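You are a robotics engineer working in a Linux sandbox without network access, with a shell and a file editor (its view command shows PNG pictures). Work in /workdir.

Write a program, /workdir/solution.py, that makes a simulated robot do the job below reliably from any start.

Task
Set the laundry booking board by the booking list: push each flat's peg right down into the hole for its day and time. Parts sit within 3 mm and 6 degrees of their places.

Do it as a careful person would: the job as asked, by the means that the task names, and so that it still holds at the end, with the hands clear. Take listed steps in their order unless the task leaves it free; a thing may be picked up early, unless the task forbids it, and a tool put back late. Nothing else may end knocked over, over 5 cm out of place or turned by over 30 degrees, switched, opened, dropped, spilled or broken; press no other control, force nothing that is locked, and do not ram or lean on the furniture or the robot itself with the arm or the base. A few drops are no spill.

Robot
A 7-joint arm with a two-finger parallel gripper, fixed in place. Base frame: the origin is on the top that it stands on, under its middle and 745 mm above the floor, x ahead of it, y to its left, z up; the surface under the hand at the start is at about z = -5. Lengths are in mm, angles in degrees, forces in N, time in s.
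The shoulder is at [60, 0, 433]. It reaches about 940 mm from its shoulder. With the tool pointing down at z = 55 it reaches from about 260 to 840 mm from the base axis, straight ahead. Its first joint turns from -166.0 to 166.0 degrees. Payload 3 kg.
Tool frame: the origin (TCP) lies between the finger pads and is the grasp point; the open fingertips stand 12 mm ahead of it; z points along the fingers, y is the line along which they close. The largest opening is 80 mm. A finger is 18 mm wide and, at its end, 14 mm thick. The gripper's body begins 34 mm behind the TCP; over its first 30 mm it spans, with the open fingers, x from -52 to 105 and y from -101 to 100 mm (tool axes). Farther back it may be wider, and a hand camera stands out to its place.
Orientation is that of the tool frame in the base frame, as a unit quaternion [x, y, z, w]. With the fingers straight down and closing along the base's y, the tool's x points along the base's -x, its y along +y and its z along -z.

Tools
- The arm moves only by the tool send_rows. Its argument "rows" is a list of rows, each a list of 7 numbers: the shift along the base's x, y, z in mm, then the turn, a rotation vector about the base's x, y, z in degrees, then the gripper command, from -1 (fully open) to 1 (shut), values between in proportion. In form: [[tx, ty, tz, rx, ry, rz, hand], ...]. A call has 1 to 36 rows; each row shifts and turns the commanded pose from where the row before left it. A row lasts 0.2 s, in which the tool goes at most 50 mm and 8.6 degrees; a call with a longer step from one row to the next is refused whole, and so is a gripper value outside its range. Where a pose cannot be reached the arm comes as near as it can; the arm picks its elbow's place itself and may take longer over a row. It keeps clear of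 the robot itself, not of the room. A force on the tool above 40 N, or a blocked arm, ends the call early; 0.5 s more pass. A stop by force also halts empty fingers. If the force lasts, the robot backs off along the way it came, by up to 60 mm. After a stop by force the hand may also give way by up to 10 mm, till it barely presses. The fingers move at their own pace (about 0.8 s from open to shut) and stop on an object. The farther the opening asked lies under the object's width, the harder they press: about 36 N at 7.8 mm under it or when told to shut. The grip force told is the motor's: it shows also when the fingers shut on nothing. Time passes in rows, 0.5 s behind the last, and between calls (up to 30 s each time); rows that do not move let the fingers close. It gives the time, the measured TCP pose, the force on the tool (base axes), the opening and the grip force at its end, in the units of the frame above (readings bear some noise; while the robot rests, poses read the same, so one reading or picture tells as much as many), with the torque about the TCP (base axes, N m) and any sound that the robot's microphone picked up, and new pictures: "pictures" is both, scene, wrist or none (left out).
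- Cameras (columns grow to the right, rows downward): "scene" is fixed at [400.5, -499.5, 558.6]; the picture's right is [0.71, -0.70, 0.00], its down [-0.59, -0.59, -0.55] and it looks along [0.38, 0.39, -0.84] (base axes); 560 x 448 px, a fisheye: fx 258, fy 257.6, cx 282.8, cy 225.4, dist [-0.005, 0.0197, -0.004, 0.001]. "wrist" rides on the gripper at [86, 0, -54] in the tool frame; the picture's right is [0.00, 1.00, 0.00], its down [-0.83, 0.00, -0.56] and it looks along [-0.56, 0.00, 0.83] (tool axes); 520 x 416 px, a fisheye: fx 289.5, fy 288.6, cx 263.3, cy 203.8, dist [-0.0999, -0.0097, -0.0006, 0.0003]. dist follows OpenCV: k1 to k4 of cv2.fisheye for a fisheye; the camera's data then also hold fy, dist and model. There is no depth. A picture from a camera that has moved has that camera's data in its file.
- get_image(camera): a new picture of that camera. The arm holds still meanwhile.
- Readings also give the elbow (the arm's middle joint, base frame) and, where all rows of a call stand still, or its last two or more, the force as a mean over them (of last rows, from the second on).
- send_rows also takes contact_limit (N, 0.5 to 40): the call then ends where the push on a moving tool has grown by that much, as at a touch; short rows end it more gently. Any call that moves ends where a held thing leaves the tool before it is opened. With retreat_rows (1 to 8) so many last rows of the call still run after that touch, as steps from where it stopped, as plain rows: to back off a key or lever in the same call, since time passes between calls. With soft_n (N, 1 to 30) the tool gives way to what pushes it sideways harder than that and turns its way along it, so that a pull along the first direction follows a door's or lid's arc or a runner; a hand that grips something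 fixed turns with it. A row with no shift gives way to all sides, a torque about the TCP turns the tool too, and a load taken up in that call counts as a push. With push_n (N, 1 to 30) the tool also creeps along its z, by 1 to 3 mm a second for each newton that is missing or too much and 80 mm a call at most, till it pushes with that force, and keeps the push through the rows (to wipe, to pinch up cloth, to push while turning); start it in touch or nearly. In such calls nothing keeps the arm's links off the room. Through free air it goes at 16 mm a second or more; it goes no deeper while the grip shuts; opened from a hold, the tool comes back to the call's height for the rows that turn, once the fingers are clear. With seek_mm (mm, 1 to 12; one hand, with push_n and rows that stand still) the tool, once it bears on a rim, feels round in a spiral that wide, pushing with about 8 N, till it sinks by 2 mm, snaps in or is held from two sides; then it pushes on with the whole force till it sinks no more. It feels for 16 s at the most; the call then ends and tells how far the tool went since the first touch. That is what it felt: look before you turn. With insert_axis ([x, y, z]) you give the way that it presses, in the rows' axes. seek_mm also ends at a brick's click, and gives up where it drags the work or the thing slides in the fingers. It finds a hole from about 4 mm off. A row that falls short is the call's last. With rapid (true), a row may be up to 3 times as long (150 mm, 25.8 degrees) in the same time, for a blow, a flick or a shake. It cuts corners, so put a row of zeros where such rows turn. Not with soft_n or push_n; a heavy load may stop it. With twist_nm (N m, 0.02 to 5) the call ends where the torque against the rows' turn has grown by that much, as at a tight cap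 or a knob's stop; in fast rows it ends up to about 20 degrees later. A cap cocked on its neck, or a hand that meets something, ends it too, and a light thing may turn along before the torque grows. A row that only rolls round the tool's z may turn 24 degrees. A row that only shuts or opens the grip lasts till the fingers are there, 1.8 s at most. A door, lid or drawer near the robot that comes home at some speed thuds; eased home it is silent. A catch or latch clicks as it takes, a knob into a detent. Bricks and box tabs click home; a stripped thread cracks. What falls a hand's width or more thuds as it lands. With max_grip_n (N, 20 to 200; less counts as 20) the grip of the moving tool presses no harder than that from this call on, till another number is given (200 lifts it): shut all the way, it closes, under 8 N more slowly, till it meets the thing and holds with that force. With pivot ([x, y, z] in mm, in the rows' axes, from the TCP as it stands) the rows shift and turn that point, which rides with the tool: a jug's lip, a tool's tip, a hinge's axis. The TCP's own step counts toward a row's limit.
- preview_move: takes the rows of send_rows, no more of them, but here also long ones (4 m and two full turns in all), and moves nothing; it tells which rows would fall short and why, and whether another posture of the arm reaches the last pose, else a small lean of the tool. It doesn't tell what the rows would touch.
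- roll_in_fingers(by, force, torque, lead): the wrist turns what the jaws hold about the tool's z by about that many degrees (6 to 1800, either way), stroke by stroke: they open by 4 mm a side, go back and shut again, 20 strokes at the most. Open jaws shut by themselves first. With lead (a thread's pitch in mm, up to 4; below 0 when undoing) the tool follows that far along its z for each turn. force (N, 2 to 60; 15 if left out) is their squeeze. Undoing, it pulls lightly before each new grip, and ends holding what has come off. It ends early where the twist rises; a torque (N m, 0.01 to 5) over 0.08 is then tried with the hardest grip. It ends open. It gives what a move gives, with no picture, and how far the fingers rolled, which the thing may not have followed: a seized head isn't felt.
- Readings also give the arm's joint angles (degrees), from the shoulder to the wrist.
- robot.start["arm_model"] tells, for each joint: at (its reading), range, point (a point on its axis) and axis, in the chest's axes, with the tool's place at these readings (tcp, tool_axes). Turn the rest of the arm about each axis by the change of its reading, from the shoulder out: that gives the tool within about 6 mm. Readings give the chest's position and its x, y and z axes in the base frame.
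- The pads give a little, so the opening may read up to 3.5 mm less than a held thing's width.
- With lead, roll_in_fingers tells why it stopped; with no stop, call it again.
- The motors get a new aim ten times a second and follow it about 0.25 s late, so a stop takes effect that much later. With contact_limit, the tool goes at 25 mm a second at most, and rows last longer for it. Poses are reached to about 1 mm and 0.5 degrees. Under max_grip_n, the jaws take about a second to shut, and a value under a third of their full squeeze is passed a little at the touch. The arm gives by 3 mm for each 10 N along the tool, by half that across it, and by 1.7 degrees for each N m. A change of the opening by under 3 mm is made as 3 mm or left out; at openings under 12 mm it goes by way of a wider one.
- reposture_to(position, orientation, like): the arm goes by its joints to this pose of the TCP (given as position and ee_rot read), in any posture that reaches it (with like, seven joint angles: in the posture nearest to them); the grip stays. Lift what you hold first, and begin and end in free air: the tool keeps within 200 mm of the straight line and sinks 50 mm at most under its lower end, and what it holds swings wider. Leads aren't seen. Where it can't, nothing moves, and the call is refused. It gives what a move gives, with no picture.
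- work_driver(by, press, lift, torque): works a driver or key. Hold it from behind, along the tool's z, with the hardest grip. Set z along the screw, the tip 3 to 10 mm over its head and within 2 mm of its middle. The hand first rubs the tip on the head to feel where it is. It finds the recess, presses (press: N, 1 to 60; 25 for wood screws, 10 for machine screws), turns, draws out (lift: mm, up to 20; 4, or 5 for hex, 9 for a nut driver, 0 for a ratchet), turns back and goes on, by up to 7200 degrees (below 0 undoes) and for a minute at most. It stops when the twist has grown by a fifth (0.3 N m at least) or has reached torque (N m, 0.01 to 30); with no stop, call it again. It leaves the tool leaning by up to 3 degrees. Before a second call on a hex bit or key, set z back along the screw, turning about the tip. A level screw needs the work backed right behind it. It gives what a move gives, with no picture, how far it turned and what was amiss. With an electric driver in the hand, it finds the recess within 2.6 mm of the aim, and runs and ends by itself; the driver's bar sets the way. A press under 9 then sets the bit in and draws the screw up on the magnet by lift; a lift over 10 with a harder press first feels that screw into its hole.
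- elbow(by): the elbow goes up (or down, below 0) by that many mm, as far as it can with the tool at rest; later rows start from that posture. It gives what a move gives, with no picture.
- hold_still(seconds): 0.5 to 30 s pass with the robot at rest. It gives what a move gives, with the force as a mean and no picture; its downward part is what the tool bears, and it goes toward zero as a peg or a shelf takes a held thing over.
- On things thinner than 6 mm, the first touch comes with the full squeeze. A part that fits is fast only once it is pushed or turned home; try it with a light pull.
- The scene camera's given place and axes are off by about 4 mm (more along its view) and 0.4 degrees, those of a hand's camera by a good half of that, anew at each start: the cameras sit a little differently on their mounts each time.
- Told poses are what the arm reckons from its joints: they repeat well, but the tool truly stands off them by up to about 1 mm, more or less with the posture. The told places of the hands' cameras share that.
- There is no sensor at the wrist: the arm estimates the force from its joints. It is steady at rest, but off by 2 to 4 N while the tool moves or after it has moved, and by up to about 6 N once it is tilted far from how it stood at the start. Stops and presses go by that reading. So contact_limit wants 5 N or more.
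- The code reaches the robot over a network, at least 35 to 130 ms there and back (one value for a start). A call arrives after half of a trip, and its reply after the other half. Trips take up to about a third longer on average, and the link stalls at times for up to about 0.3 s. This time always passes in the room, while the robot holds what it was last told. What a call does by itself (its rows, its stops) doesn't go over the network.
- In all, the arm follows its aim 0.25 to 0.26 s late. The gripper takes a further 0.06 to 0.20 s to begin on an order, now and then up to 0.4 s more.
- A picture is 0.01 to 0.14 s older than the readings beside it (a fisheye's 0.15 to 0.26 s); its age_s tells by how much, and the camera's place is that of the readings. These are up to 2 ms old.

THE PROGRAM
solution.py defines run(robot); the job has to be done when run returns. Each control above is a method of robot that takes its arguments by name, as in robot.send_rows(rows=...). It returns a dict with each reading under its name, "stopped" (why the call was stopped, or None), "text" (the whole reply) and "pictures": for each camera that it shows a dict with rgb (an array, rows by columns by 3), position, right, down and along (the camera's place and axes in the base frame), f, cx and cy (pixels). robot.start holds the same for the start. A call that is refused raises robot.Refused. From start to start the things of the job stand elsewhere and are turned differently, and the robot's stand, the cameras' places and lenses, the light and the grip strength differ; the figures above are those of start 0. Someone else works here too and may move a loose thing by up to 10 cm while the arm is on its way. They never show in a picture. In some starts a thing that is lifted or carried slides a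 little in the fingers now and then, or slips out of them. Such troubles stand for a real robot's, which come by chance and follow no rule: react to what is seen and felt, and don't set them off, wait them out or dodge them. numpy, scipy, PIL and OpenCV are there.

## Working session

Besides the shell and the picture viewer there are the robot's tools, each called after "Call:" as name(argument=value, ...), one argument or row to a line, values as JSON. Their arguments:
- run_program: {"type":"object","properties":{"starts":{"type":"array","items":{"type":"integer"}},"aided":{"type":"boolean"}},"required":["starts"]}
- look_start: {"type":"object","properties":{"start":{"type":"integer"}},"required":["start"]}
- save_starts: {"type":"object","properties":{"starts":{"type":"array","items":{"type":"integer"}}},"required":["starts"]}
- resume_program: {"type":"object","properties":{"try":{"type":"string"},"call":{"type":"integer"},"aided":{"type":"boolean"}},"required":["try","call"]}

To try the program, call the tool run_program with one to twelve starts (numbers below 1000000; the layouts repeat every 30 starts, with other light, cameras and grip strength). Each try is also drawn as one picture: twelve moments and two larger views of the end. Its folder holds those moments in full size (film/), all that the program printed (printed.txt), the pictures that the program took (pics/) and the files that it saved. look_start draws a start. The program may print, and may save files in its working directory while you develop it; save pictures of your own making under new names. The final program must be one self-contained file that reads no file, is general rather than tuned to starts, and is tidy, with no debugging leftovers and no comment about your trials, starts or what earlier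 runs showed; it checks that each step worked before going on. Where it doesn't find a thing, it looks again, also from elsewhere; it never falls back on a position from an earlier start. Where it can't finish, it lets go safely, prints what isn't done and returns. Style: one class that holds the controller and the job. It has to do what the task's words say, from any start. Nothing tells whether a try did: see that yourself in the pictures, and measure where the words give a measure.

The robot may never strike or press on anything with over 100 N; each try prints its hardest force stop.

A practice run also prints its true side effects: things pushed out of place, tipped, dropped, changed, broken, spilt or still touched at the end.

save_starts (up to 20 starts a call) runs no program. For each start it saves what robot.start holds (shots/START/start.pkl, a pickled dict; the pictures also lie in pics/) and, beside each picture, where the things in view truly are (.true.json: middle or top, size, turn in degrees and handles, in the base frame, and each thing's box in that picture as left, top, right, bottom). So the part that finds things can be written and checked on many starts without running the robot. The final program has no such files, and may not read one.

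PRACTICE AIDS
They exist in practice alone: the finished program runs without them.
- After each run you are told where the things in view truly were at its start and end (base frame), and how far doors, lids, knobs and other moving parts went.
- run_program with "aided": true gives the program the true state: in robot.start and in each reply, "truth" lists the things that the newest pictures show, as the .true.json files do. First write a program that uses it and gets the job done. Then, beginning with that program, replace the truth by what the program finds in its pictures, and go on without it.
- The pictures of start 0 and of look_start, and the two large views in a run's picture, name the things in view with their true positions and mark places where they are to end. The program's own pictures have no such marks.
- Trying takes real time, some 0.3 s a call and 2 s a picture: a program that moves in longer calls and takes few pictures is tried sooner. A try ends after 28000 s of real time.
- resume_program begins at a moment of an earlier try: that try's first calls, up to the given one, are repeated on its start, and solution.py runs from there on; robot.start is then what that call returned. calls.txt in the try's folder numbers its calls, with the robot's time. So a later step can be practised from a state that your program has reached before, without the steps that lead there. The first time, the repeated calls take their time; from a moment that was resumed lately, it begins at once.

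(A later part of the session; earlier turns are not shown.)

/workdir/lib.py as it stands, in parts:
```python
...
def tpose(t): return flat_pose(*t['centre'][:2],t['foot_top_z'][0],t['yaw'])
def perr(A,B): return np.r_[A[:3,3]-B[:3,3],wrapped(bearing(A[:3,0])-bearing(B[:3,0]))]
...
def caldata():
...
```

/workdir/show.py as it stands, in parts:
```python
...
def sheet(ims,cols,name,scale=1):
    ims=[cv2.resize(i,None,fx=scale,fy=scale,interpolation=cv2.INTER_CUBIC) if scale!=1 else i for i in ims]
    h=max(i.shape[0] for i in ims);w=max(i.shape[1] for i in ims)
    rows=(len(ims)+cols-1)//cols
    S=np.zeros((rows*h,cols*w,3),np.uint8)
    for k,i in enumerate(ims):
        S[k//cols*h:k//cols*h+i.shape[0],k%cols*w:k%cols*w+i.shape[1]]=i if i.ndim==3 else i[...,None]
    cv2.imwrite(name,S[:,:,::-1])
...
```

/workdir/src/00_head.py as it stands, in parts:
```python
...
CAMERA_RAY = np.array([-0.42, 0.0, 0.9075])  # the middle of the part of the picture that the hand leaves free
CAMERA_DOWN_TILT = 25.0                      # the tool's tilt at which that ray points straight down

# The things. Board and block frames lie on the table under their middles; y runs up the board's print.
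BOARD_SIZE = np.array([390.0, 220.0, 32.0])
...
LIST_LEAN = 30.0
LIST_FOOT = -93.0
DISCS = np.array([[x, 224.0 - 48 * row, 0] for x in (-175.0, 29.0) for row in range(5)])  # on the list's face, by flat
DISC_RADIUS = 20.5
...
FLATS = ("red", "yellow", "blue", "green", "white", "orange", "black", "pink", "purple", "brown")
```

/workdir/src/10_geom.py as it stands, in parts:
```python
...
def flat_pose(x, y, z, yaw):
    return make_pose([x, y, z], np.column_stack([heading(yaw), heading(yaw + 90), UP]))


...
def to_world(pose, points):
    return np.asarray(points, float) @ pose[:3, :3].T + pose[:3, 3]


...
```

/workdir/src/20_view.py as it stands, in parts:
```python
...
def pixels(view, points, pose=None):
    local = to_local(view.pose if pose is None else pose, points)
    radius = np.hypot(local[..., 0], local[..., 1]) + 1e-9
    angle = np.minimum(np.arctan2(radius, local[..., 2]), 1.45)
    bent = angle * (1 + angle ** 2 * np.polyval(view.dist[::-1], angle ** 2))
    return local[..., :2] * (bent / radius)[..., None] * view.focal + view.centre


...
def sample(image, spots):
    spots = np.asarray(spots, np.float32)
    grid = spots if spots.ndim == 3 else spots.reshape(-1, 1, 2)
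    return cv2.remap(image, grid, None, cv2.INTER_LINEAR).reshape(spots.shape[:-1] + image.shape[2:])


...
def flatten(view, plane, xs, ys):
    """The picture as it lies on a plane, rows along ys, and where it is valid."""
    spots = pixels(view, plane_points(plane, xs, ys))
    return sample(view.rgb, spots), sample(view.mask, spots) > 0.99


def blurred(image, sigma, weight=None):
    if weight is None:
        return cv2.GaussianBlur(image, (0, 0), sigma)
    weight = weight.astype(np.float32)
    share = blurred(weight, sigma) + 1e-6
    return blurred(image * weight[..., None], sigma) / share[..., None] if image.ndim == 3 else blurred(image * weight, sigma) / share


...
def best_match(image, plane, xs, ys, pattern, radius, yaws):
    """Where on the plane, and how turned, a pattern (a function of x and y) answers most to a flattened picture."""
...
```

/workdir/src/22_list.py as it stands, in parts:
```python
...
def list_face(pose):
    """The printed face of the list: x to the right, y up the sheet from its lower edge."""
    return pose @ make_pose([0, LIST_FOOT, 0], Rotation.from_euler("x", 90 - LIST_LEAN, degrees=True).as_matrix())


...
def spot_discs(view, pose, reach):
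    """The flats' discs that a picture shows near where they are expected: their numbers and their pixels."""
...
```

```bash
cd /workdir && cat src/20_view.py src/22_list.py
```

```text
# ---------------------------------------------------------------------------------------------- pictures

def make_view(picture, tool=None, opening=0.0):
    """A picture with its camera's pose and lens, and a mask of the pixels that show the room."""
    pose = make_pose(picture["position"], Rotation.from_matrix(
        np.column_stack([picture["right"], picture["down"], picture["along"]])).as_matrix())
    view = SimpleNamespace(rgb=np.asarray(picture["rgb"], np.float32), told=pose, pose=pose, tool=tool,
                           focal=np.array([picture["f"], picture.get("fy", picture["f"])], float),
                           centre=np.array([picture["cx"], picture["cy"]], float),
                           dist=np.array(picture.get("dist", [0, 0, 0, 0]), float))
    height, width = view.rgb.shape[:2]
    mask = np.zeros((height, width), np.uint8)
    cv2.circle(mask, (width // 2, height // 2), width // 2 - 6, 1, -1)
    if tool is not None:
        palm = pixels(view, to_world(tool, [[30, y, -34] for y in range(-100, 101, 10)]))
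        cv2.fillPoly(mask, [np.int32(np.vstack([palm, [[width, height], [0, height]]]))], 0)
        for side in (1, -1):
            finger = finger_points(opening) * [1, side, 1]
            for part in (finger[finger[:, 2] >= -13], finger[finger[:, 2] <= -13]):
                cv2.fillConvexPoly(mask, cv2.convexHull(np.int32(pixels(view, to_world(tool, part)))), 0)
    view.mask = cv2.erode(mask, np.ones((9, 9), np.uint8), borderValue=0).astype(np.float32)
    return view


def pixels(view, points, pose=None):
    local = to_local(view.pose if pose is None else pose, points)
    radius = np.hypot(local[..., 0], local[..., 1]) + 1e-9
    angle = np.minimum(np.arctan2(radius, local[..., 2]), 1.45)
    bent = angle * (1 + angle ** 2 * np.polyval(view.dist[::-1], angle ** 2))
    return local[..., :2] * (bent / radius)[..., None] * view.focal + view.centre


def rays(view, spots):
    flat = (np.asarray(spots, float) - view.centre) / view.focal
    bent = np.linalg.norm(flat, axis=-1) + 1e-12
    angles = np.linspace(0, 1.45, 500)
    angle = np.interp(bent, angles * (1 + angles ** 2 * np.polyval(view.dist[::-1], angles ** 2)), angles)
    return np.concatenate([flat * (np.sin(angle) / bent)[..., None], np.cos(angle)[..., None]], -1) @ view.pose[:3, :3].T


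def sample(image, spots):
    spots = np.asarray(spots, np.float32)
    grid = spots if spots.ndim == 3 else spots.reshape(-1, 1, 2)
    return cv2.remap(image, grid, None, cv2.INTER_LINEAR).reshape(spots.shape[:-1] + image.shape[2:])


def plane_points(plane, xs, ys):
    return plane[:3, 3] + np.asarray(xs)[None, :, None] * plane[:3, 0] + np.asarray(ys)[:, None, None] * plane[:3, 1]


def flatten(view, plane, xs, ys):
    """The picture as it lies on a plane, rows along ys, and where it is valid."""
    spots = pixels(view, plane_points(plane, xs, ys))
    return sample(view.rgb, spots), sample(view.mask, spots) > 0.99


def blurred(image, sigma, weight=None):
    if weight is None:
        return cv2.GaussianBlur(image, (0, 0), sigma)
    weight = weight.astype(np.float32)
    share = blurred(weight, sigma) + 1e-6
    return blurred(image * weight[..., None], sigma) / share[..., None] if image.ndim == 3 else blurred(image * weight, sigma) / share


def peak(score):
    """The highest place (column, row) of a map, between its cells, and its value."""
    row, column = np.unravel_index(score.argmax(), score.shape)
    place = np.array([column, row], float)
    if 0 < row < score.shape[0] - 1 and 0 < column < score.shape[1] - 1:
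        for k, (a, b, c) in enumerate((score[row, column - 1:column + 2], score[row - 1:row + 2, column])):
            place[k] += 0.5 * (a - c) / min(a - 2 * b + c, -1e-9)
    return place, score[row, column]


def best_match(image, plane, xs, ys, pattern, radius, yaws):
    """Where on the plane, and how turned, a pattern (a function of x and y) answers most to a flattened picture."""
    step = xs[1] - xs[0]
    count = int(radius / step)
    x, y = np.meshgrid(*[np.arange(-count, count + 1) * step] * 2)
    best = (-np.inf, None)
    for yaw in yaws:
        c, s = heading(yaw)[:2]
        kernel = pattern(c * x + s * y, c * y - s * x).astype(np.float32)
        score = sum(cv2.filter2D(layer, -1, part, borderType=cv2.BORDER_CONSTANT) for layer, part in zip(image, kernel))
        place, value = peak(score)
        if value > best[0]:
            best = (value, plane @ flat_pose(xs[0] + place[0] * step, ys[0] + place[1] * step, 0, yaw))
    return best


# ---------------------------------------------------------------------------------------------- the board

def board_pattern(x, y):
    """Weights for a map of dark dots and for one of paleness."""
    dx, dy = np.abs(x[..., None] - HOLE_X).min(-1), np.abs(y[..., None] - HOLE_Y).min(-1)
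    holes = np.exp(-(dx ** 2 + dy ** 2) / 50)
    edge = np.maximum(np.abs(x) - BOARD_SIZE[0] / 2, np.abs(y) - BOARD_SIZE[1] / 2)
    inside, rim, around = edge < 0, (edge < 0) & (edge > -20), (edge > 0) & (edge < 18)
    return np.array([holes / holes.sum() - inside / inside.sum(), 0.5 * (rim / rim.sum() - around / around.sum())])


def spot_board(view, table_z):
    """The board's rough pose from one picture, and how well it fits."""
    plane = flat_pose(0, 0, table_z + BOARD_SIZE[2], 0)
    xs, ys = np.arange(-400, 1000, 4.0), np.arange(-900, 900, 4.0)
    image, valid = flatten(view, plane, xs, ys)
    light = np.log(image.mean(2) + 12)
    dots = np.clip(cv2.morphologyEx(light, cv2.MORPH_BLACKHAT, np.ones((8, 8), np.uint8)), 0, 1) * valid
    pale = (light - blurred(light, 25, valid)) * valid
    value, pose = best_match([dots, np.clip(pale, -0.4, 0.4)], plane, xs, ys, board_pattern, 250, range(0, 360, 3))
    return value, shifted(pose, -BOARD_SIZE[2] * UP)


def ring_kernel(radius, step):
    reach = np.arange(-int((radius + 4) / step), int((radius + 4) / step) + 1) * step
    off = np.hypot(*np.meshgrid(reach, reach)) - radius
    kernel = off * np.exp(-off ** 2 / 2.5)
    return (np.maximum(kernel, 0) / np.maximum(kernel, 0).sum() + np.minimum(kernel, 0) / np.maximum(-kernel, 0).sum()).astype(np.float32)


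def spot_holes(view, board, reach=8.0):
    """The open holes that a picture shows near where they are expected: their numbers and their pixels."""
    step, plane = 0.5, shifted(board, BOARD_SIZE[2] * UP)
    xs, ys = np.arange(-140, 200, step), np.arange(-108, 64, step)
    image, valid = flatten(view, plane, xs, ys)
    image = image / (cv2.dilate(blurred(image, 3), np.ones((61, 61), np.uint8)) + 5)
    score = cv2.filter2D(image[..., 0], -1, ring_kernel(8.3, step)) + cv2.filter2D(image[..., 2], -1, ring_kernel(11.5, step))
    found, span = [], int(reach / step)
    for number, (x, y, _) in enumerate(HOLES):
        column, row = int(round((x - xs[0]) / step)), int(round((y - ys[0]) / step))
        place, value = peak(score[row - span:row + span + 1, column - span:column + span + 1])
        at = np.int32(np.round(place + [column - span, row - span]))
        window = np.s_[max(at[1] - 26, 0):at[1] + 27, max(at[0] - 26, 0):at[0] + 27]
        point = to_world(plane, [x + (place[0] - span) * step, y + (place[1] - span) * step, 0])
        steep = unit(view.pose[:3, 3] - point)[2] > 0.45
        if value > 0.4 and steep and valid[window].all() and np.abs(place - span).max() < span:
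            found.append((number, pixels(view, point)))
    return np.array([n for n, _ in found], int), np.reshape([p for _, p in found], (-1, 2))


def nudge(values):
    """A small change of pose, from three shifts and a rotation vector."""
    return make_pose(values[:3], Rotation.from_rotvec(values[3:6], degrees=True).as_matrix())


# ---------------------------------------------------------------------------------------------- the list

def list_face(pose):
    """The printed face of the list: x to the right, y up the sheet from its lower edge."""
    return pose @ make_pose([0, LIST_FOOT, 0], Rotation.from_euler("x", 90 - LIST_LEAN, degrees=True).as_matrix())


def disc_pattern(x, y):
    off = np.hypot(x[..., None] - DISCS[:, 0], y[..., None] + 130 - DISCS[:, 1]).min(-1)
    disc, around = (off > 11) & (off < 19), (off > 21) & (off < 26)
    return np.array([around / around.sum() - disc / disc.sum()])


def spot_discs(view, pose, reach):
    """The flats' discs that a picture shows near where they are expected: their numbers and their pixels."""
    face, xs, ys = list_face(pose), np.arange(-230, 90, 1.0), np.arange(-20, 280, 1.0)
    image, valid = flatten(view, face, xs, ys)
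    score = cv2.filter2D(np.log(image.min(2) + 25), -1, ring_kernel(DISC_RADIUS, 1.0))
    found = []
    for number, (x, y, _) in enumerate(DISCS):
        column, row = int(round(x - xs[0])), int(round(y - ys[0]))
        place, value = peak(score[row - reach:row + reach + 1, column - reach:column + reach + 1])
        if value > 0.25 and valid[row - 24:row + 25, column - 24:column + 25].all():
            found.append((number, pixels(view, to_world(face, [xs[column] + place[0] - reach, ys[row] + place[1] - reach, 0]))))
    return np.array([n for n, _ in found], int), np.reshape([p for _, p in found], (-1, 2))


def spot_list(view, board):
    """The pose of the list, which stands somewhere behind the board, or None."""
    best = (-np.inf, None)
    xs, ys = np.arange(-420, 420, 3.0), np.arange(-60, 340, 3.0)
    for y, yaw in itertools.product(range(180, 350, 20), range(-18, 19, 6)):
        pose = board @ flat_pose(0, y, 0, yaw)
        image, valid = flatten(view, list_face(pose), xs, ys)
        light = np.log(image.min(2) + 25)
        value, match = best_match([(light - blurred(light, 8, valid)) * valid], np.eye(4), xs, ys, disc_pattern, 230, [0])
        value -= 0.004 * abs(match[1, 3] - 130)
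        if value > best[0]:
            best = (value, pose @ flat_pose(match[0, 3], 0, 0, 0))
    pose = best[1]
    for reach in (18, 8, 5):
        numbers, spots = spot_discs(view, pose, reach)
        if len(numbers) < 6:
            return None
        fit = least_squares(lambda v: (pixels(view, to_world(list_face(pose @ flat_pose(v[0], v[1], 0, v[2])), DISCS[numbers]))
                                       - spots).ravel(), np.zeros(3), loss="soft_l1")
        pose = pose @ flat_pose(fit.x[0], fit.x[1], 0, fit.x[2])
    return pose if np.median(np.abs(fit.fun)) < 1.5 else None


def word_shape(view, plane, left, right, middle, half_height):
    """The print inside a box, cut to its own extent and brought to one size; None if it is not in view."""
    image, valid = flatten(view, plane, np.arange(left, right, 0.4), np.arange(middle + half_height, middle - half_height, -0.4))
    if not valid.all():
        return None
    light = blurred(image[..., 1], 1.0)
    ink = np.clip(1 - light / cv2.morphologyEx(light, cv2.MORPH_CLOSE, np.ones((25, 25), np.uint8)), 0, 1)
    ink = np.clip(ink / (np.percentile(ink, 95) + 1e-6), 0, 1)
    rows = np.flatnonzero((ink > 0.6).mean(1) > 0.1)
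    if len(rows) < 10:
        return None
    band = ink[rows[0]:rows[-1] + 1]
    ruled = (np.minimum(ink[:3].mean(0), ink[-3:].mean(0)) > 0.15).astype(np.uint8)
    columns = np.flatnonzero(((band > 0.6).sum(0) > 1) & (cv2.dilate(ruled[None], np.ones((1, 5), np.uint8))[0] == 0))
    if len(columns) < 10:
        return None
    shape = blurred(cv2.resize(band[:, columns[0]:columns[-1] + 1], (72, 24), interpolation=cv2.INTER_AREA), 1.2)
    return unit((shape - shape.mean()).ravel())


def headings(views, board):
    """The shapes of the board's day and time headings, as means over the pictures that show them."""
    plane = shifted(board, BOARD_SIZE[2] * UP)
    boxes = [(x - 22, x + 22, 69, 9) for x in HOLE_X] + [(-191, -134, y, 12) for y in HOLE_Y]
    shapes = [[s for s in (word_shape(view, plane, *box) for view in views) if s is not None] for box in boxes]
    return np.array([unit(np.sum(s, 0)) for s in shapes]) if all(shapes) else None


def list_matches(view, pose, shapes):
    """For each flat, how well its day and its time match each heading; zeros where they are not in view."""
    face, matches = list_face(pose), np.zeros((len(FLATS), len(shapes)))
    for number, (x, y, _) in enumerate(DISCS):
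        for part, (left, right) in ((np.s_[:len(DAYS)], (23, 92)), (np.s_[len(DAYS):], (92, 172))):
            shape = word_shape(view, face, x + left, x + right, y, 16)
            if shape is not None:
                matches[number, part] = shapes[part] @ shape
    return matches
```

```bash
cd /workdir && cat src/40_motion.py && cat lib.py && cat dev_collect.py && cat show.py tr.py t3.py
```

```text
    # ------------------------------------------------------------------------------------------ what is in the way

    def distances(self, points, ignore=()):
        """How far each point is from the table and from everything known on it."""
        gap = np.minimum(points[:, 2] - self.table_z, stand_distance(points))
        if self.list is None:
            return np.minimum(gap, points[:, 2] - self.table_z - LIST_SIZE[2] - 10)
        gap = np.minimum(gap, list_distance(points, self.list))
        low = np.flatnonzero(points[:, 2] < self.table_z + 150)
        boxes = [(self.board, BOARD_SIZE)] + [(block, BLOCK_SIZE) for block in self.blocks.values()]
        for pose, size in boxes:
            gap[low] = np.minimum(gap[low], box_distance(points[low], pose, size))
        for flat, peg in self.pegs.items():
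            if flat not in ignore:
                near = low[np.abs(points[low, :2] - peg.place[:2]).max(1) < 110]
                gap[near] = np.minimum(gap[near], peg_distance(points[near], peg))
        return gap

    def unseen_distance(self, points):
        """The distance to the space beyond the work table, where there may be things that were not looked at."""
        return np.maximum(points[:, 2] - self.table_z - 300, 130 - self.lookup(self.off_table, points))

    def hand_gap(self, poses, opening, load=None, ignore=()):
        """The hand's least distance from anything at each pose, a peg in its fingers included."""
        shape = hand_points(opening) if load is None else np.vstack([hand_points(opening), peg_points(load)])
        poses = np.reshape(poses, (-1, 4, 4))
        points = (shape @ poses[:, :3, :3].transpose(0, 2, 1) + poses[:, None, :3, 3]).reshape(-1, 3)
        gap = np.minimum(self.distances(points, ignore), self.unseen_distance(points))
        return gap.reshape(len(poses), -1).min(1)

    def arm_gap(self, joints):
        links = link_poses(joints)
        frames = links[:, ARM_BALLS[:, 0].astype(int)]
        centres = (frames[..., :3, :3] @ ARM_BALLS[:, 1:4, None])[..., 0] + frames[..., :3, 3]
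        gap = self.distances(centres.reshape(-1, 3)).reshape(len(links), -1)
        wrist = centres[:, -WRIST_BALLS:]
        unseen = self.unseen_distance(wrist.reshape(-1, 3)).reshape(len(links), -1)
        upper_arm = unit(links[:, 2, :3, 3] - SHOULDER)[:, None]
        along = np.clip(((wrist - SHOULDER) * upper_arm).sum(-1, keepdims=True), 0, 316)
        own = np.linalg.norm(wrist - SHOULDER - along * upper_arm, axis=-1) - 62
        gap[:, -WRIST_BALLS:] = np.minimum.reduce([gap[:, -WRIST_BALLS:], unseen, own])
        return (gap - ARM_BALLS[:, 4]).min(1)

    # ------------------------------------------------------------------------------------------ planning moves

    def best_posture(self, pose, descent=0.0):
        """The easiest posture at a pose from which the tool can go straight down that far: (cost, joints)."""
        options = postures_for(pose)
        if not len(options):
            return None
        room = np.minimum(options - JOINT_RANGE[:, 0], JOINT_RANGE[:, 1] - options).min(1)
        gap = self.arm_gap(options)
        elbow = link_poses(options)[:, 3, 2, 3]
        travel = np.abs(options - self.joints)
        cost = (0.06 * travel.max(1) + 0.02 * travel.sum(1) + 0.10 * np.abs(options[:, 2]) + 0.03 * np.abs(options[:, 4])
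                + 0.08 * (elbow.max() - elbow) + 0.6 * np.maximum(15 - room, 0) + 0.3 * np.maximum(35 - gap, 0))
        order = [i for i in np.argsort(cost) if gap[i] > ARM_MARGIN]
        for i in order[:24:3]:
            if self.can_descend(options[i], pose, descent):
                return cost[i], options[i]
        return None

    def can_descend(self, joints, pose, descent):
        steps = int(np.ceil(descent / 20))
        for k in range(steps):
            after = nearest_posture(shifted(pose, -UP * descent * (k + 1) / steps), joints)
            if after is None or np.abs(after - joints).max() > 14:
                return False
            joints = after
        room = np.minimum(joints - JOINT_RANGE[:, 0], JOINT_RANGE[:, 1] - joints).min()
        return room > 2 and self.arm_gap(joints)[0] > ARM_MARGIN

    def ranked(self, options, most=40):
        """Of options with a cost, a pose and a descent, those that the arm reaches, with their joints, best first."""
        found = []
        for option in sorted(options, key=lambda o: o.cost):
            if len(found) >= most or (len(found) > 2 and option.cost > min(o.cost for o in found)):
                break
            posture = self.best_posture(option.pose, option.descent)
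            if posture is not None:
                found.append(SimpleNamespace(**{**vars(option), "cost": option.cost + posture[0], "joints": posture[1]}))
        return sorted(found, key=lambda o: o.cost)

    def posture_gap(self, joints):
        poses = link_poses(joints)[:, -1]
        return np.minimum(self.hand_gap(poses, self.opening, self.load), self.arm_gap(joints))

    def way_is_free(self, start, end, margins):
        """Whether the joints can go straight between two postures; the margin may be smaller at the ends."""
        coarse = link_poses(np.linspace(start, end, 9))[:, -1, :3, 3]
        length = np.linalg.norm(np.diff(coarse, axis=0), axis=1).sum() + 2 * np.abs(end - start)[4:].max()
        count = int(length / 12) + 3
        run = np.linspace(0, length, count)
        needed = np.minimum.reduce([np.full(count, WAY_MARGIN), margins[0] - 1 + 0.1 * run, margins[1] - 1 + 0.1 * run[::-1]])
        joints = np.linspace(start, end, count)
        return all((self.posture_gap(joints[k::4]) >= needed[k::4]).all() for k in range(min(4, count)))

    def raised(self, joints, by):
        """A posture with the tool that much higher, drawn in toward the shoulder as far as it has to be."""
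        pose = tool_pose(joints)
        inward = unit((SHOULDER - pose[:3, 3]) * [1, 1, 0])
        for pull in (0, 30, -40, 70, 130):
            after = nearest_posture(shifted(pose, by * UP + pull * inward), joints)
            if after is not None and np.abs(after - joints).max() < 25 + 0.25 * by:
                return after
        return None

    def route(self, goal):
        """Postures that lead to the goal clear of everything and as low as may be, or None."""
        start = self.joints
        lifts = (0, 35, 90, 180, 300)
        ups = [[joints if by == 0 else self.raised(joints, by) for by in lifts] for joints in (start, goal)]
        gaps, checked = {}, {}

        def gap(joints):
            if joints.tobytes() not in gaps:
                gaps[joints.tobytes()] = self.posture_gap(joints)[0]
            return gaps[joints.tobytes()]

        def free(a, b):
            key = a.tobytes() + b.tobytes()
            if key not in checked:
                ends = [min(gap(j), WAY_MARGIN) if j is start or j is goal else WAY_MARGIN for j in (a, b)]
                checked[key] = a is b or self.way_is_free(a, b, ends)
            return checked[key]

        def detours(a, b, count):
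            """Postures about half way: first on the tool's straight line, then drawn at random."""
            middle = (a + b) / 2
            line = (tool_pose(a)[:3, 3] + tool_pose(b)[:3, 3]) / 2
            outward = unit((line - SHOULDER) * [1, 1, 0])
            for by in (0 * UP, 40 * UP, 100 * outward, 120 * UP):
                yield nearest_posture(make_pose(line + by, tool_pose(middle)[:3, :3]), middle)
            for _ in range(count):
                yield np.clip(middle + self.random.normal(0, 22, 7) - [0, 20, 0, 0, 0, 0, 0],
                              JOINT_RANGE[:, 0] + 5, JOINT_RANGE[:, 1] - 5)

        pairs = sorted(itertools.product(range(len(lifts)), repeat=2), key=lambda p: (max(p), sum(p)))
        for count in (0, 12):
            for i, k in pairs:
                a, b = ups[0][i], ups[1][k]
                if a is None or b is None or not free(start, a) or not free(b, goal):
                    continue
                ends = ([a] if i else []), ([b] if k else []) + [goal]
                if free(a, b):
                    return ends[0] + ends[1]
                for via in detours(a, b, count) if i == k or count else ():
                    if via is not None and gap(via) > WAY_MARGIN and free(a, via) and free(via, b):
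                        return ends[0] + [via] + ends[1]
        return None

    # ------------------------------------------------------------------------------------------ moving

    @property
    def pose(self):
        return make_pose(self.state["position"], Rotation.from_quat(self.state["ee_rot"]).as_matrix())

    @property
    def joints(self):
        return np.array(self.state["joint angles"], float)

    @property
    def opening(self):
        return float(self.state["width"])

    def swing_to(self, goal):
        """Goes by the joints, in legs short enough to stay near the tool's straight line."""
        start = self.joints
        path = link_poses(np.linspace(start, goal, 15))[:, -1, :3, 3]
        stray = np.linalg.norm(path - np.linspace(path[0], path[-1], 15), axis=1).max()
        if stray > 130 or path[:, 2].min() < min(path[0, 2], path[-1, 2]) - 30:
            return self.swing_to((start + goal) / 2) and self.swing_to(goal)
        pose = tool_pose(goal)
        try:
            self.state = self.robot.reposture_to(position=pose[:3, 3].tolist(), like=goal.tolist(),
                                                 orientation=Rotation.from_matrix(pose[:3, :3]).as_quat().tolist())
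        except self.robot.Refused:
            return False
        return not self.state["stopped"] and np.linalg.norm(self.pose[:3, 3] - pose[:3, 3]) < 6

    def go_to_best(self, options):
        """Goes to the first of the ranked options to which there is a way, and returns it."""
        for option in options[:5]:
            load = self.load
            way = self.route(option.joints)
            if way is not None and all(self.swing_to(joints) for joints in way):
                return option
            if load is not None and not self.holds_something():
                break
        return None

    def slide_to(self, pose, speed=120.0, **options):
        """Takes the tool straight to a pose. Returns whether it got there unhindered."""
        shift = pose[:3, 3] - self.pose[:3, 3]
        turn = Rotation.from_matrix(pose[:3, :3] @ self.pose[:3, :3].T).as_rotvec(degrees=True)
        count = int(np.clip(np.ceil(max(np.linalg.norm(shift) / (0.2 * speed), np.linalg.norm(turn) / 6)), 1, 36))
        row = [float(v) for v in (*shift / count, *turn / count, self.fingers)]
        self.state = self.robot.send_rows(rows=[row] * count, **options)
        return not self.state["stopped"] and np.linalg.norm(self.pose[:3, 3] - pose[:3, 3]) < 3

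    def set_opening(self, opening):
        self.fingers = float(np.clip(1 - opening / 40.0, -1, 1))
        self.state = self.robot.send_rows(rows=[[0, 0, 0, 0, 0, 0, self.fingers]])

    def holds_something(self):
        return self.state["grip_force"] > 5 and self.opening > 9

    def look_at(self, target, distance, tilt=CAMERA_DOWN_TILT, yaw=None, weight=0.25):
        """Pictures a point from about that far, as near to the tilt and the yaw asked as the arm gets."""
        options = []
        for turn, swing, extra in itertools.product(range(0, 360, 20), (0, -15, 15, -30, 30, 45), (0, 70, 160)):
            axes = tool_axes(turn + (yaw or 0), tilt + swing)
            pose = make_pose(target - axes @ (CAMERA_AT + (distance + extra) * CAMERA_RAY), axes)
            cost = 0.5 * abs(swing) + 0.2 * extra + (0 if yaw is None else weight * abs(wrapped(turn)))
            options.append(SimpleNamespace(pose=pose, cost=cost, descent=0.0))
        gaps = self.hand_gap([o.pose for o in options], self.opening, self.load)
        if self.go_to_best(self.ranked([o for o, gap in zip(options, gaps) if gap > 2 * WAY_MARGIN])) is None:
            return None
        return self.picture()

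import glob,pickle,json
src=''.join(open(f).read() for f in sorted(glob.glob('/workdir/src/[0-2]*.py')))
exec(compile(src,'src','exec'))
from show import sheet
np.set_printoptions(precision=2,suppress=True,linewidth=170)
def dataset():
    for d in sorted(glob.glob('/workdir/runs/009_*')+glob.glob('/workdir/runs/010_*'),key=lambda s:int(s.split('start')[1])):
        L=pickle.load(open(d+'/log.pkl','rb')); T={}
        for l in L:
            for t in l['truth']: T[t['name']]=t
        yield int(d.split('start')[1]),L,T
def tpose(t): return flat_pose(*t['centre'][:2],t['foot_top_z'][0],t['yaw'])
def perr(A,B): return np.r_[A[:3,3]-B[:3,3],wrapped(bearing(A[:3,0])-bearing(B[:3,0]))]
def calibrated(L,T):
    B=tpose(T['booking board']); A=[make_view(l['pic'],l['pose'],l['width']) for l in L]
    V=[v for v,l in zip(A,L) if l['tag'] in('board0','board','survey','list')]
    O=[spot_holes(v,B) for v in V]; n=len(V)
    def res(x):
        M=nudge(x[4:10]); P=flat_pose(*x[:4]); r=[]
        for k,(v,(i,uv)) in enumerate(zip(V,O)):
            e=x[10+3*k:13+3*k]
            if len(i): r.append(((pixels(v,to_world(P,HOLES[i]),shifted(v.told@M,e))-uv)/.25).ravel())
            r.append(e/.35)
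        return np.concatenate(r)
    x=least_squares(res,np.r_[B[:3,3],bearing(B[:3,0]),np.zeros(6+3*n)],loss='soft_l1').x
    for v,l in zip(A,L): v.pose=v.told@nudge(x[4:10]); v.tag=l['tag']
    return A,flat_pose(*x[:4]),x[4:10]
def caldata():
    import os
    if not os.path.exists('/workdir/v/cal.pkl'):
        out=[]
        for s,L,T in dataset():
            A,B,m=calibrated(L,T); out.append((s,B,m))
        pickle.dump(out,open('/workdir/v/cal.pkl','wb'))
    for (s,L,T),(_,B,m) in zip(dataset(),pickle.load(open('/workdir/v/cal.pkl','rb'))):
        A=[make_view(l['pic'],l['pose'],l['width']) for l in L]
        for v,l in zip(A,L): v.pose=v.told@nudge(m); v.tag=l['tag']
        yield s,A,B,T
import pickle
ARM_MARGIN=8.0; WAY_MARGIN=12.0
class Job:
    def __init__(self,robot):
        self.robot=robot; self.state=robot.start; self.fingers=-1.0; self.load=None; self.list=None; self.blocks={}; self.pegs={}; self.table_z=0.; self.off_table=None
        self.random=np.random.default_rng(0); self.log=[]; self.T={}; self.tag=''; self.absorb(robot.start['truth'])
    def lookup(self,g,p):
        q=to_local(self.board,p); return np.hypot(np.maximum(np.abs(q[:,0])-600,0),np.maximum(np.abs(q[:,1]+50)-400,0))
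    def absorb(self,truth):
        for t in truth:
            n=t['name']; self.T[n]=t; z=t['foot_top_z'][0]; P=flat_pose(*t['centre'][:2],z,t['yaw'])
            if n=='booking board': self.board=P; self.table_z=z
            elif n=='booking list': self.list=P
            elif 'block' in n: self.blocks[n]=P
            elif 'peg' in n: self.pegs[n.split()[0]]=make_peg(np.array(t['centre'])+[0,0,11],UP)
    def picture(self):
        o=self.robot.get_image(camera='wrist'); self.absorb(o['truth'])
        self.log.append(dict(tag=self.tag,pic=o['pictures']['wrist'],truth=o['truth'],pose=self.pose,q=self.joints,width=self.opening)); return 1
#MOTION
def run(robot):
    import time; t0=time.process_time()
    j=Job(robot); j.slide_to(shifted(j.pose,UP*max(0,370-j.pose[2,3])))
    B=j.board; yaw=bearing(B[:3,0])
    def look(tag,*a,**k):
        j.tag=tag; r=j.look_at(*a,**k)
        if r is None: print('no view',tag,j.state['stopped'])
    look('board0',to_world(B,[20,0,32]),430)
    look('list',to_world(B,[0,225,130]),390,tilt=-15,yaw=yaw-90,weight=1)
    for k,(x,t,d) in enumerate([(30,0,220),(30,45,230),(30,0,220),(30,45,230)]):
        look('board',to_world(B,[x,-22,32]),d,tilt=t,yaw=yaw-90+[0,180,180,0][k]+(0 if k<2 else 0))
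    for x,y in [(-380,120),(-380,-100),(-230,0),(0,-230),(230,0),(380,-100),(380,120)]:
        look('survey',to_world(B,[x,y,0]),370)
    j.set_opening(42)
    for n,p in sorted(j.pegs.items(),key=lambda kv:-to_local(B,kv[1].place)[0]):
        t=j.T[n+' booking peg']['tilt']
        if t==0 and j.random.random()<.4: continue
        tilt=0 if t==0 else j.random.choice([0,49,49,-30])
        opts=[SimpleNamespace(pose=make_pose(p.place+UP*50,tool_axes(y,tl)),cost=abs(tl-tilt)+j.random.uniform(0,10),descent=0) for y in range(0,360,20) for tl in (0,20,35,49,-30)]
        g=j.hand_gap([o.pose for o in opts],42); j.tag=n
        if j.go_to_best(j.ranked([o for o,a in zip(opts,g) if a>8])): j.picture()
        else: print('no pre',n,j.state['stopped'])
    pickle.dump(j.log,open('log.pkl','wb')); print('cpu',time.process_time()-t0,len(j.log))
import sys,pickle,cv2,numpy as np
def sheet(ims,cols,name,scale=1):
    ims=[cv2.resize(i,None,fx=scale,fy=scale,interpolation=cv2.INTER_CUBIC) if scale!=1 else i for i in ims]
    h=max(i.shape[0] for i in ims);w=max(i.shape[1] for i in ims)
    rows=(len(ims)+cols-1)//cols
    S=np.zeros((rows*h,cols*w,3),np.uint8)
    for k,i in enumerate(ims):
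        S[k//cols*h:k//cols*h+i.shape[0],k%cols*w:k%cols*w+i.shape[1]]=i if i.ndim==3 else i[...,None]
    cv2.imwrite(name,S[:,:,::-1])
if __name__=='__main__':
    L=pickle.load(open(sys.argv[1],'rb'))
    idx=eval(sys.argv[2]) if len(sys.argv)>2 else range(len(L))
    cols=int(sys.argv[3]) if len(sys.argv)>3 else 3
    ims=[]
    for i in idx:
        im=L[i]['pic']['rgb'].copy(); cv2.putText(im,f"{i} {L[i].get('tag','')}",(5,20),0,0.6,(255,255,0),2); ims.append(im)
    sheet(ims,cols,'v/s.png',float(sys.argv[4]) if len(sys.argv)>4 else 1)
import json,pickle,numpy as np
def truth(s):
    T={}
    for c in ['scene','wrist']:
        for t in json.load(open(f'/workdir/shots/{s}/pics/000_{c}.true.json'))['things']: T[t['name']]=t
    return T
def start(s): return pickle.load(open(f'/workdir/shots/{s}/start.pkl','rb'))
from lib import *; import time
ims=[]; obs=[]
for s,A,B,T in caldata():
    v=[a for a in A if a.tag=='list'][0]; t=time.time(); P=spot_list(v,B); t=time.time()-t; TP=tpose(T['booking list'])
    if P is None: print(s,'none'); continue
    TP=B@np.linalg.inv(tpose(T['booking board']))@TP
    for a in A[:6]:
        n,uv=spot_discs(a,P,8)
        if len(n): obs.append((a,TP,n,uv))
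    H=headings([a for a in A if a.tag=='board'],B); M=list_matches(v,P,H)
    d=M[:,:7].argmax(1); h=M[:,7:].argmax(1); sd=np.sort(M[:,:7],1); st=np.sort(M[:,7:],1)
    print(s,perr(np.linalg.inv(TP)@P,np.eye(4)),round(t,1),d,h,'best',sd[:,-1].min().round(2),st[:,-1].min().round(2),'margin',(sd[:,-1]-sd[:,-2]).min().round(2),(st[:,-1]-st[:,-2]).min().round(2))
    ims.append(np.uint8(np.clip(np.hstack(list(H.reshape(-1,24,72)))*2500+100,0,255)))
    ims.append(np.uint8(np.clip(np.hstack([word_shape(v,list_face(P),x+23,x+92,y,16).reshape(24,72) for x,y,_ in DISCS])*2500+100,0,255)))
sheet(ims,2,'v/s.png')
def res(x):
    r=[]
    for a,TP,n,uv in obs:
        D=np.array([[xx,x[2]-x[3]*row,0] for xx in x[:2] for row in range(5)])
        F=TP@make_pose([0,x[4],0],Rotation.from_euler('x',90-x[5],degrees=True).as_matrix())
        r.append((pixels(a,to_world(F,D[n]))-uv).ravel())
    return np.concatenate(r)
S=least_squares(res,[-175,29,224,48,-93,30],loss='soft_l1'); print(S.x,np.median(np.abs(S.fun)))
```

```bash
cd /workdir && python - <<'E'
import re
s=open('src/00_head.py').read()
s=s.replace("LIST_FOOT = -93.0","LIST_FOOT = -100.0").replace("[[x, 224.0 - 48 * row, 0] for x in (-175.0, 29.0)","[[x, 231.0 - 48 * row, 0] for x in (-172.3, 28.9)")
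s=s.replace("CAMERA_DOWN_TILT = 25.0                      # the tool's tilt at which that ray points straight down\n","CAMERA_DOWN_TILT = 25.0                      # the tool's tilt at which that ray points straight down\nARM_MARGIN, WAY_MARGIN = 8.0, 12.0            # the room kept by the links, and by the hand on its way\n")
open('src/00_head.py','w').write(s)
s=open('src/22_list.py').read()
s=s.replace("y[..., None] + 130 - DISCS","y[..., None] + 135 - DISCS").replace("match[1, 3] - 130","match[1, 3] - 135")
open('src/22_list.py','w').write(s)
E
python t3.py; python show.py runs/010_start18/log.pkl "range(12)" 4 0.8
```

```text
1 [-0.81  1.01  0.    0.03] 1.5 [3 0 5 1 6 2 4 6 0 3] [2 0 1 2 0 1 0 2 1 0] best 0.89 0.96 margin 0.46 0.22
3 [ 0.74 -0.11  0.    0.38] 1.1 [3 0 5 1 6 2 4 6 0 3] [2 0 1 2 0 1 0 2 1 0] best 0.8 0.96 margin 0.45 0.22
4 [0.1  1.12 0.   0.19] 1.4 [3 0 5 1 6 2 4 6 0 3] [2 0 1 2 0 1 0 2 1 0] best 0.89 0.93 margin 0.38 0.22
9 [ 1.94  0.04  0.   -0.5 ] 1.3 [3 0 5 1 6 2 4 6 0 3] [2 0 1 2 0 1 0 2 1 0] best 0.83 0.95 margin 0.39 0.23
10 [-1.82  2.04  0.   -0.44] 1.4 [3 0 5 1 6 2 4 6 0 3] [2 0 1 2 0 1 0 2 1 0] best 0.72 0.89 margin 0.36 0.2
16 [-1.64 -0.83  0.    0.03] 1.5 [3 0 5 1 6 2 4 6 0 3] [2 0 1 2 0 1 0 2 1 0] best 0.77 0.91 margin 0.36 0.23
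18 none
20 [ 1.71 -0.38  0.   -0.03] 1.5 [3 0 5 1 6 2 4 6 0 3] [2 0 1 2 0 1 0 2 1 0] best 0.77 0.88 margin 0.38 0.14
21 [-1.79 -0.19  0.    0.41] 1.5 [3 0 5 1 6 2 4 6 0 3] [2 0 1 2 0 1 0 2 1 0] best 0.79 0.95 margin 0.41 0.2
22 [-0.4  -0.53  0.    0.26] 1.4 [3 0 5 1 6 2 4 6 0 3] [2 0 1 2 0 1 0 2 1 0] best 0.82 0.94 margin 0.33 0.2
25 [ 0.48 -0.11  0.    0.05] 1.3 [3 0 5 1 6 2 4 6 0 3] [2 0 1 2 0 1 0 2 1 0] best 0.93 0.96 margin 0.45 0.23
26 none
27 [-0.01 -0.6   0.   -0.4 ] 1.3 [3 0 5 1 6 2 4 6 0 3] [2 0 1 2 0 1 0 2 1 0] best 0.73 0.93 margin 0.51 0.2
29 [ 1.28 -0.08  0.    0.11] 1.3 [3 0 5 1 6 2 4 6 0 3] [2 0 1 2 0 1 0 2 1 0] best 0.91 0.95 margin 0.4 0.24
[-172.34   28.82  231.17   48.02 -100.04   29.91] 0.47590903857371103
```

View /workdir/v/s.png

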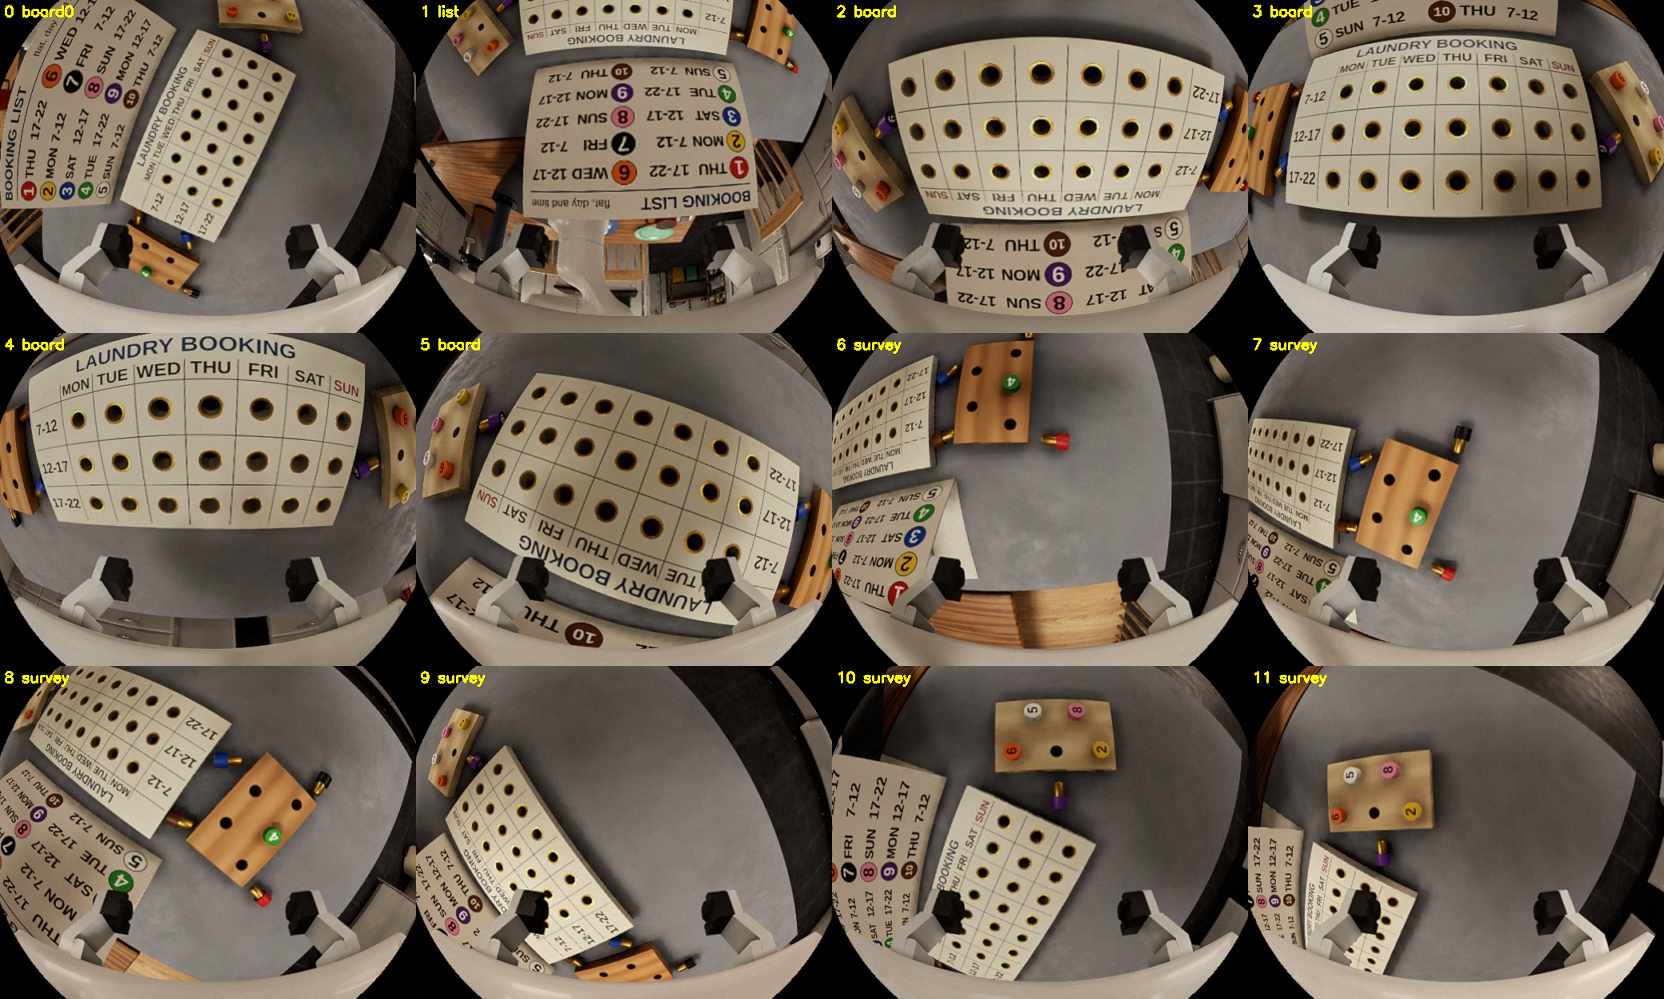

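```bash
cd /workdir && cat > t4.py <<'E'
from lib import *
for s,A,B,T in caldata():
    if s not in (18,26,20): continue
    view=[a for a in A if a.tag=='list'][0]; TP=B@np.linalg.inv(tpose(T['booking board']))@tpose(T['booking list'])
    xs, ys = np.arange(-420, 420, 3.0), np.arange(-60, 340, 3.0); R=[]
    for y, yaw in itertools.product(range(180, 350, 20), range(-18, 19, 6)):
        pose = B @ flat_pose(0, y, 0, yaw)
        image, valid = flatten(view, list_face(pose), xs, ys)
        light = np.log(image.min(2) + 25)
        value, match = best_match([(light - blurred(light, 8, valid)) * valid], np.eye(4), xs, ys, disc_pattern, 230, [0])
        R.append((value-0.004 * abs(match[1, 3] - 135),value,match[1,3],y,yaw,pose @ flat_pose(match[0, 3], 0, 0, 0)))
    R.sort(key=lambda r:-r[0])
    print(s,perr(np.linalg.inv(B)@TP,np.eye(4)))
    for r in R[:4]: print(np.array(r[:5]),perr(np.linalg.inv(TP)@r[5],np.eye(4)),len(spot_discs(view,r[5],18)[0]))
    print(len(spot_discs(view,TP,18)[0]))
E
python t4.py
```

```text
18 [-25.46 244.66   0.     3.  ]
[  0.54   0.56 140.5  240.     6.  ] [198.43   3.1    0.     3.  ] 5
[  0.45   0.5  123.51 260.     0.  ] [202.74   4.74   0.    -3.  ] 5
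[  0.43   0.45 140.03 240.     0.  ] [ 0.39 -4.69  0.   -3.  ] 9
[  0.42   0.59 177.02 260.     6.  ] [-3.03 12.45  0.    3.  ] 8
9
20 [ -6.99 247.97   0.     3.  ]
[  0.48   0.49 139.4  240.     0.  ] [ 1.76 -8.08  0.   -3.  ] 8
[  0.47   0.5  141.65 240.     6.  ] [200.48   1.83   0.     3.  ] 4
[  0.46   0.49 126.46 260.     0.  ] [204.99   1.3    0.    -3.  ] 4
[  0.31   0.49 178.47 260.     6.  ] [ 0.7  11.28  0.    3.  ] 8
8
26 [ 21.85 233.91   0.     3.  ]
[  0.48   0.5  131.64 240.     0.  ] [203.67  -4.57   0.    -3.  ] 5
[  0.41   0.45 145.04 220.     6.  ] [ -1.7  -11.65   0.     3.  ] 9
[  0.37   0.55 181.44 240.     6.  ] [0.07 8.36 0.   3.  ] 9
[  0.29   0.29 135.7  240.    -6.  ] [ 0.71  3.71  0.   -9.  ] 9
9
```

```bash
cd /workdir && python - <<'E'
s=open('src/22_list.py').read()
a=s.index("def spot_list"); b=s.index("def word_shape")
s=s[:a]+'''def fit_list(view, pose):
    """The pose of the list from its discs, beginning with a rough one; None if they are not there."""
    for reach in (18, 8, 5):
        numbers, spots = spot_discs(view, pose, reach)
        if len(numbers) < 6:
            return None
        fit = least_squares(lambda v: (pixels(view, to_world(list_face(pose @ flat_pose(v[0], v[1], 0, v[2])), DISCS[numbers]))
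                                       - spots).ravel(), np.zeros(3), loss="soft_l1")
        pose = pose @ flat_pose(fit.x[0], fit.x[1], 0, fit.x[2])
    return pose if np.median(np.abs(fit.fun)) < 1.5 else None


def spot_list(view, board):
    """The pose of the list, which stands somewhere behind the board, or None."""
    guesses, xs, ys = [], np.arange(-420, 420, 3.0), np.arange(-60, 340, 3.0)
    for y, yaw in itertools.product(range(180, 350, 15), range(-18, 19, 4)):
        pose = board @ flat_pose(0, y, 0, yaw)
        image, valid = flatten(view, list_face(pose), xs, ys)
        light = np.log(image.min(2) + 25)
        value, match = best_match([(light - blurred(light, 8, valid)) * valid], np.eye(4), xs, ys, disc_pattern, 230, [0])
        guesses.append((value - 0.004 * abs(match[1, 3] - 135), pose @ flat_pose(match[0, 3], 0, 0, 0)))
    fits = (fit_list(view, pose) for _, pose in sorted(guesses, key=lambda guess: -guess[0])[:8])
    return next((pose for pose in fits if pose is not None), None)


'''+s[b:]
open('src/22_list.py','w').write(s)
E
python t3.py | cut -c1-130; cat > t5.py <<'E'
from lib import *
ims={f:[] for f in FLATS}
for s,A,B,T in caldata():
    for f in FLATS:
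        t=T.get(f+' booking peg')
        if t is None: continue
        c=np.array(t['centre'])
        V=[v for v in A if v.tag=='survey' and sample(v.mask,pixels(v,c[None]))[0]>.99]
        if not V: print(s,f,'unseen'); continue
        v=min(V,key=lambda v:np.linalg.norm(pixels(v,c)-v.centre))
        u=np.int32(pixels(v,c)); P=np.pad(v.rgb,((40,40),(40,40),(0,0)))
        ims[f].append(np.uint8(P[u[1]+12:u[1]+68,u[0]+12:u[0]+68]))
L=[]
for f in FLATS: L+= (ims[f]+[np.zeros((56,56,3),np.uint8)]*14)[:14]
sheet(L,14,'v/s.png',2.1)
E
python t5.py
```

```text
1 [-0.81  1.01  0.    0.02] 2.8 [3 0 5 1 6 2 4 6 0 3] [2 0 1 2 0 1 0 2 1 0] best 0.89 0.96 margin 0.46 0.22
3 [ 0.75 -0.22  0.    0.36] 2.7 [3 0 5 1 6 2 4 6 0 3] [2 0 1 2 0 1 0 2 1 0] best 0.79 0.96 margin 0.45 0.22
4 [0.1  1.12 0.   0.19] 2.5 [3 0 5 1 6 2 4 6 0 3] [2 0 1 2 0 1 0 2 1 0] best 0.89 0.93 margin 0.38 0.22
9 [ 1.94  0.04  0.   -0.5 ] 2.4 [3 0 5 1 6 2 4 6 0 3] [2 0 1 2 0 1 0 2 1 0] best 0.83 0.95 margin 0.39 0.23
10 [-1.82  2.03  0.   -0.45] 2.1 [3 0 5 1 6 2 4 6 0 3] [2 0 1 2 0 1 0 2 1 0] best 0.72 0.9 margin 0.36 0.2
16 [-1.64 -0.82  0.    0.03] 2.5 [3 0 5 1 6 2 4 6 0 3] [2 0 1 2 0 1 0 2 1 0] best 0.77 0.91 margin 0.36 0.23
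18 [-0.84 -0.19  0.    0.55] 2.6 [3 0 5 1 6 2 4 6 0 3] [2 0 1 2 0 1 0 2 1 0] best 0.93 0.95 margin 0.49 0.22
20 [ 1.71 -0.36  0.   -0.02] 2.5 [3 0 5 1 6 2 4 6 0 3] [2 0 1 2 0 1 0 2 1 0] best 0.77 0.88 margin 0.37 0.14
21 [-1.79 -0.19  0.    0.41] 2.2 [3 0 5 1 6 2 4 6 0 3] [2 0 1 2 0 1 0 2 1 0] best 0.79 0.95 margin 0.41 0.2
22 [-0.38 -0.52  0.    0.27] 2.5 [3 0 5 1 6 2 4 6 0 3] [2 0 1 2 0 1 0 2 1 0] best 0.83 0.94 margin 0.33 0.2
25 [ 0.48 -0.11  0.    0.05] 2.6 [3 0 5 1 6 2 4 6 0 3] [2 0 1 2 0 1 0 2 1 0] best 0.93 0.96 margin 0.45 0.23
26 [0.33 0.1  0.   0.08] 2.0 [3 0 5 1 6 2 4 6 0 3] [2 0 1 2 0 1 0 2 1 0] best 0.72 0.93 margin 0.24 0.22
27 [-0.01 -0.59  0.   -0.4 ] 2.1 [3 0 5 1 6 2 4 6 0 3] [2 0 1 2 0 1 0 2 1 0] best 0.73 0.93 margin 0.51 0.2
29 [ 1.28 -0.07  0.    0.11] 1.8 [3 0 5 1 6 2 4 6 0 3] [2 0 1 2 0 1 0 2 1 0] best 0.91 0.93 margin 0.4 0.24
[-172.28   28.83  231.15   48.02 -100.     29.78] 0.4482205306959486
```

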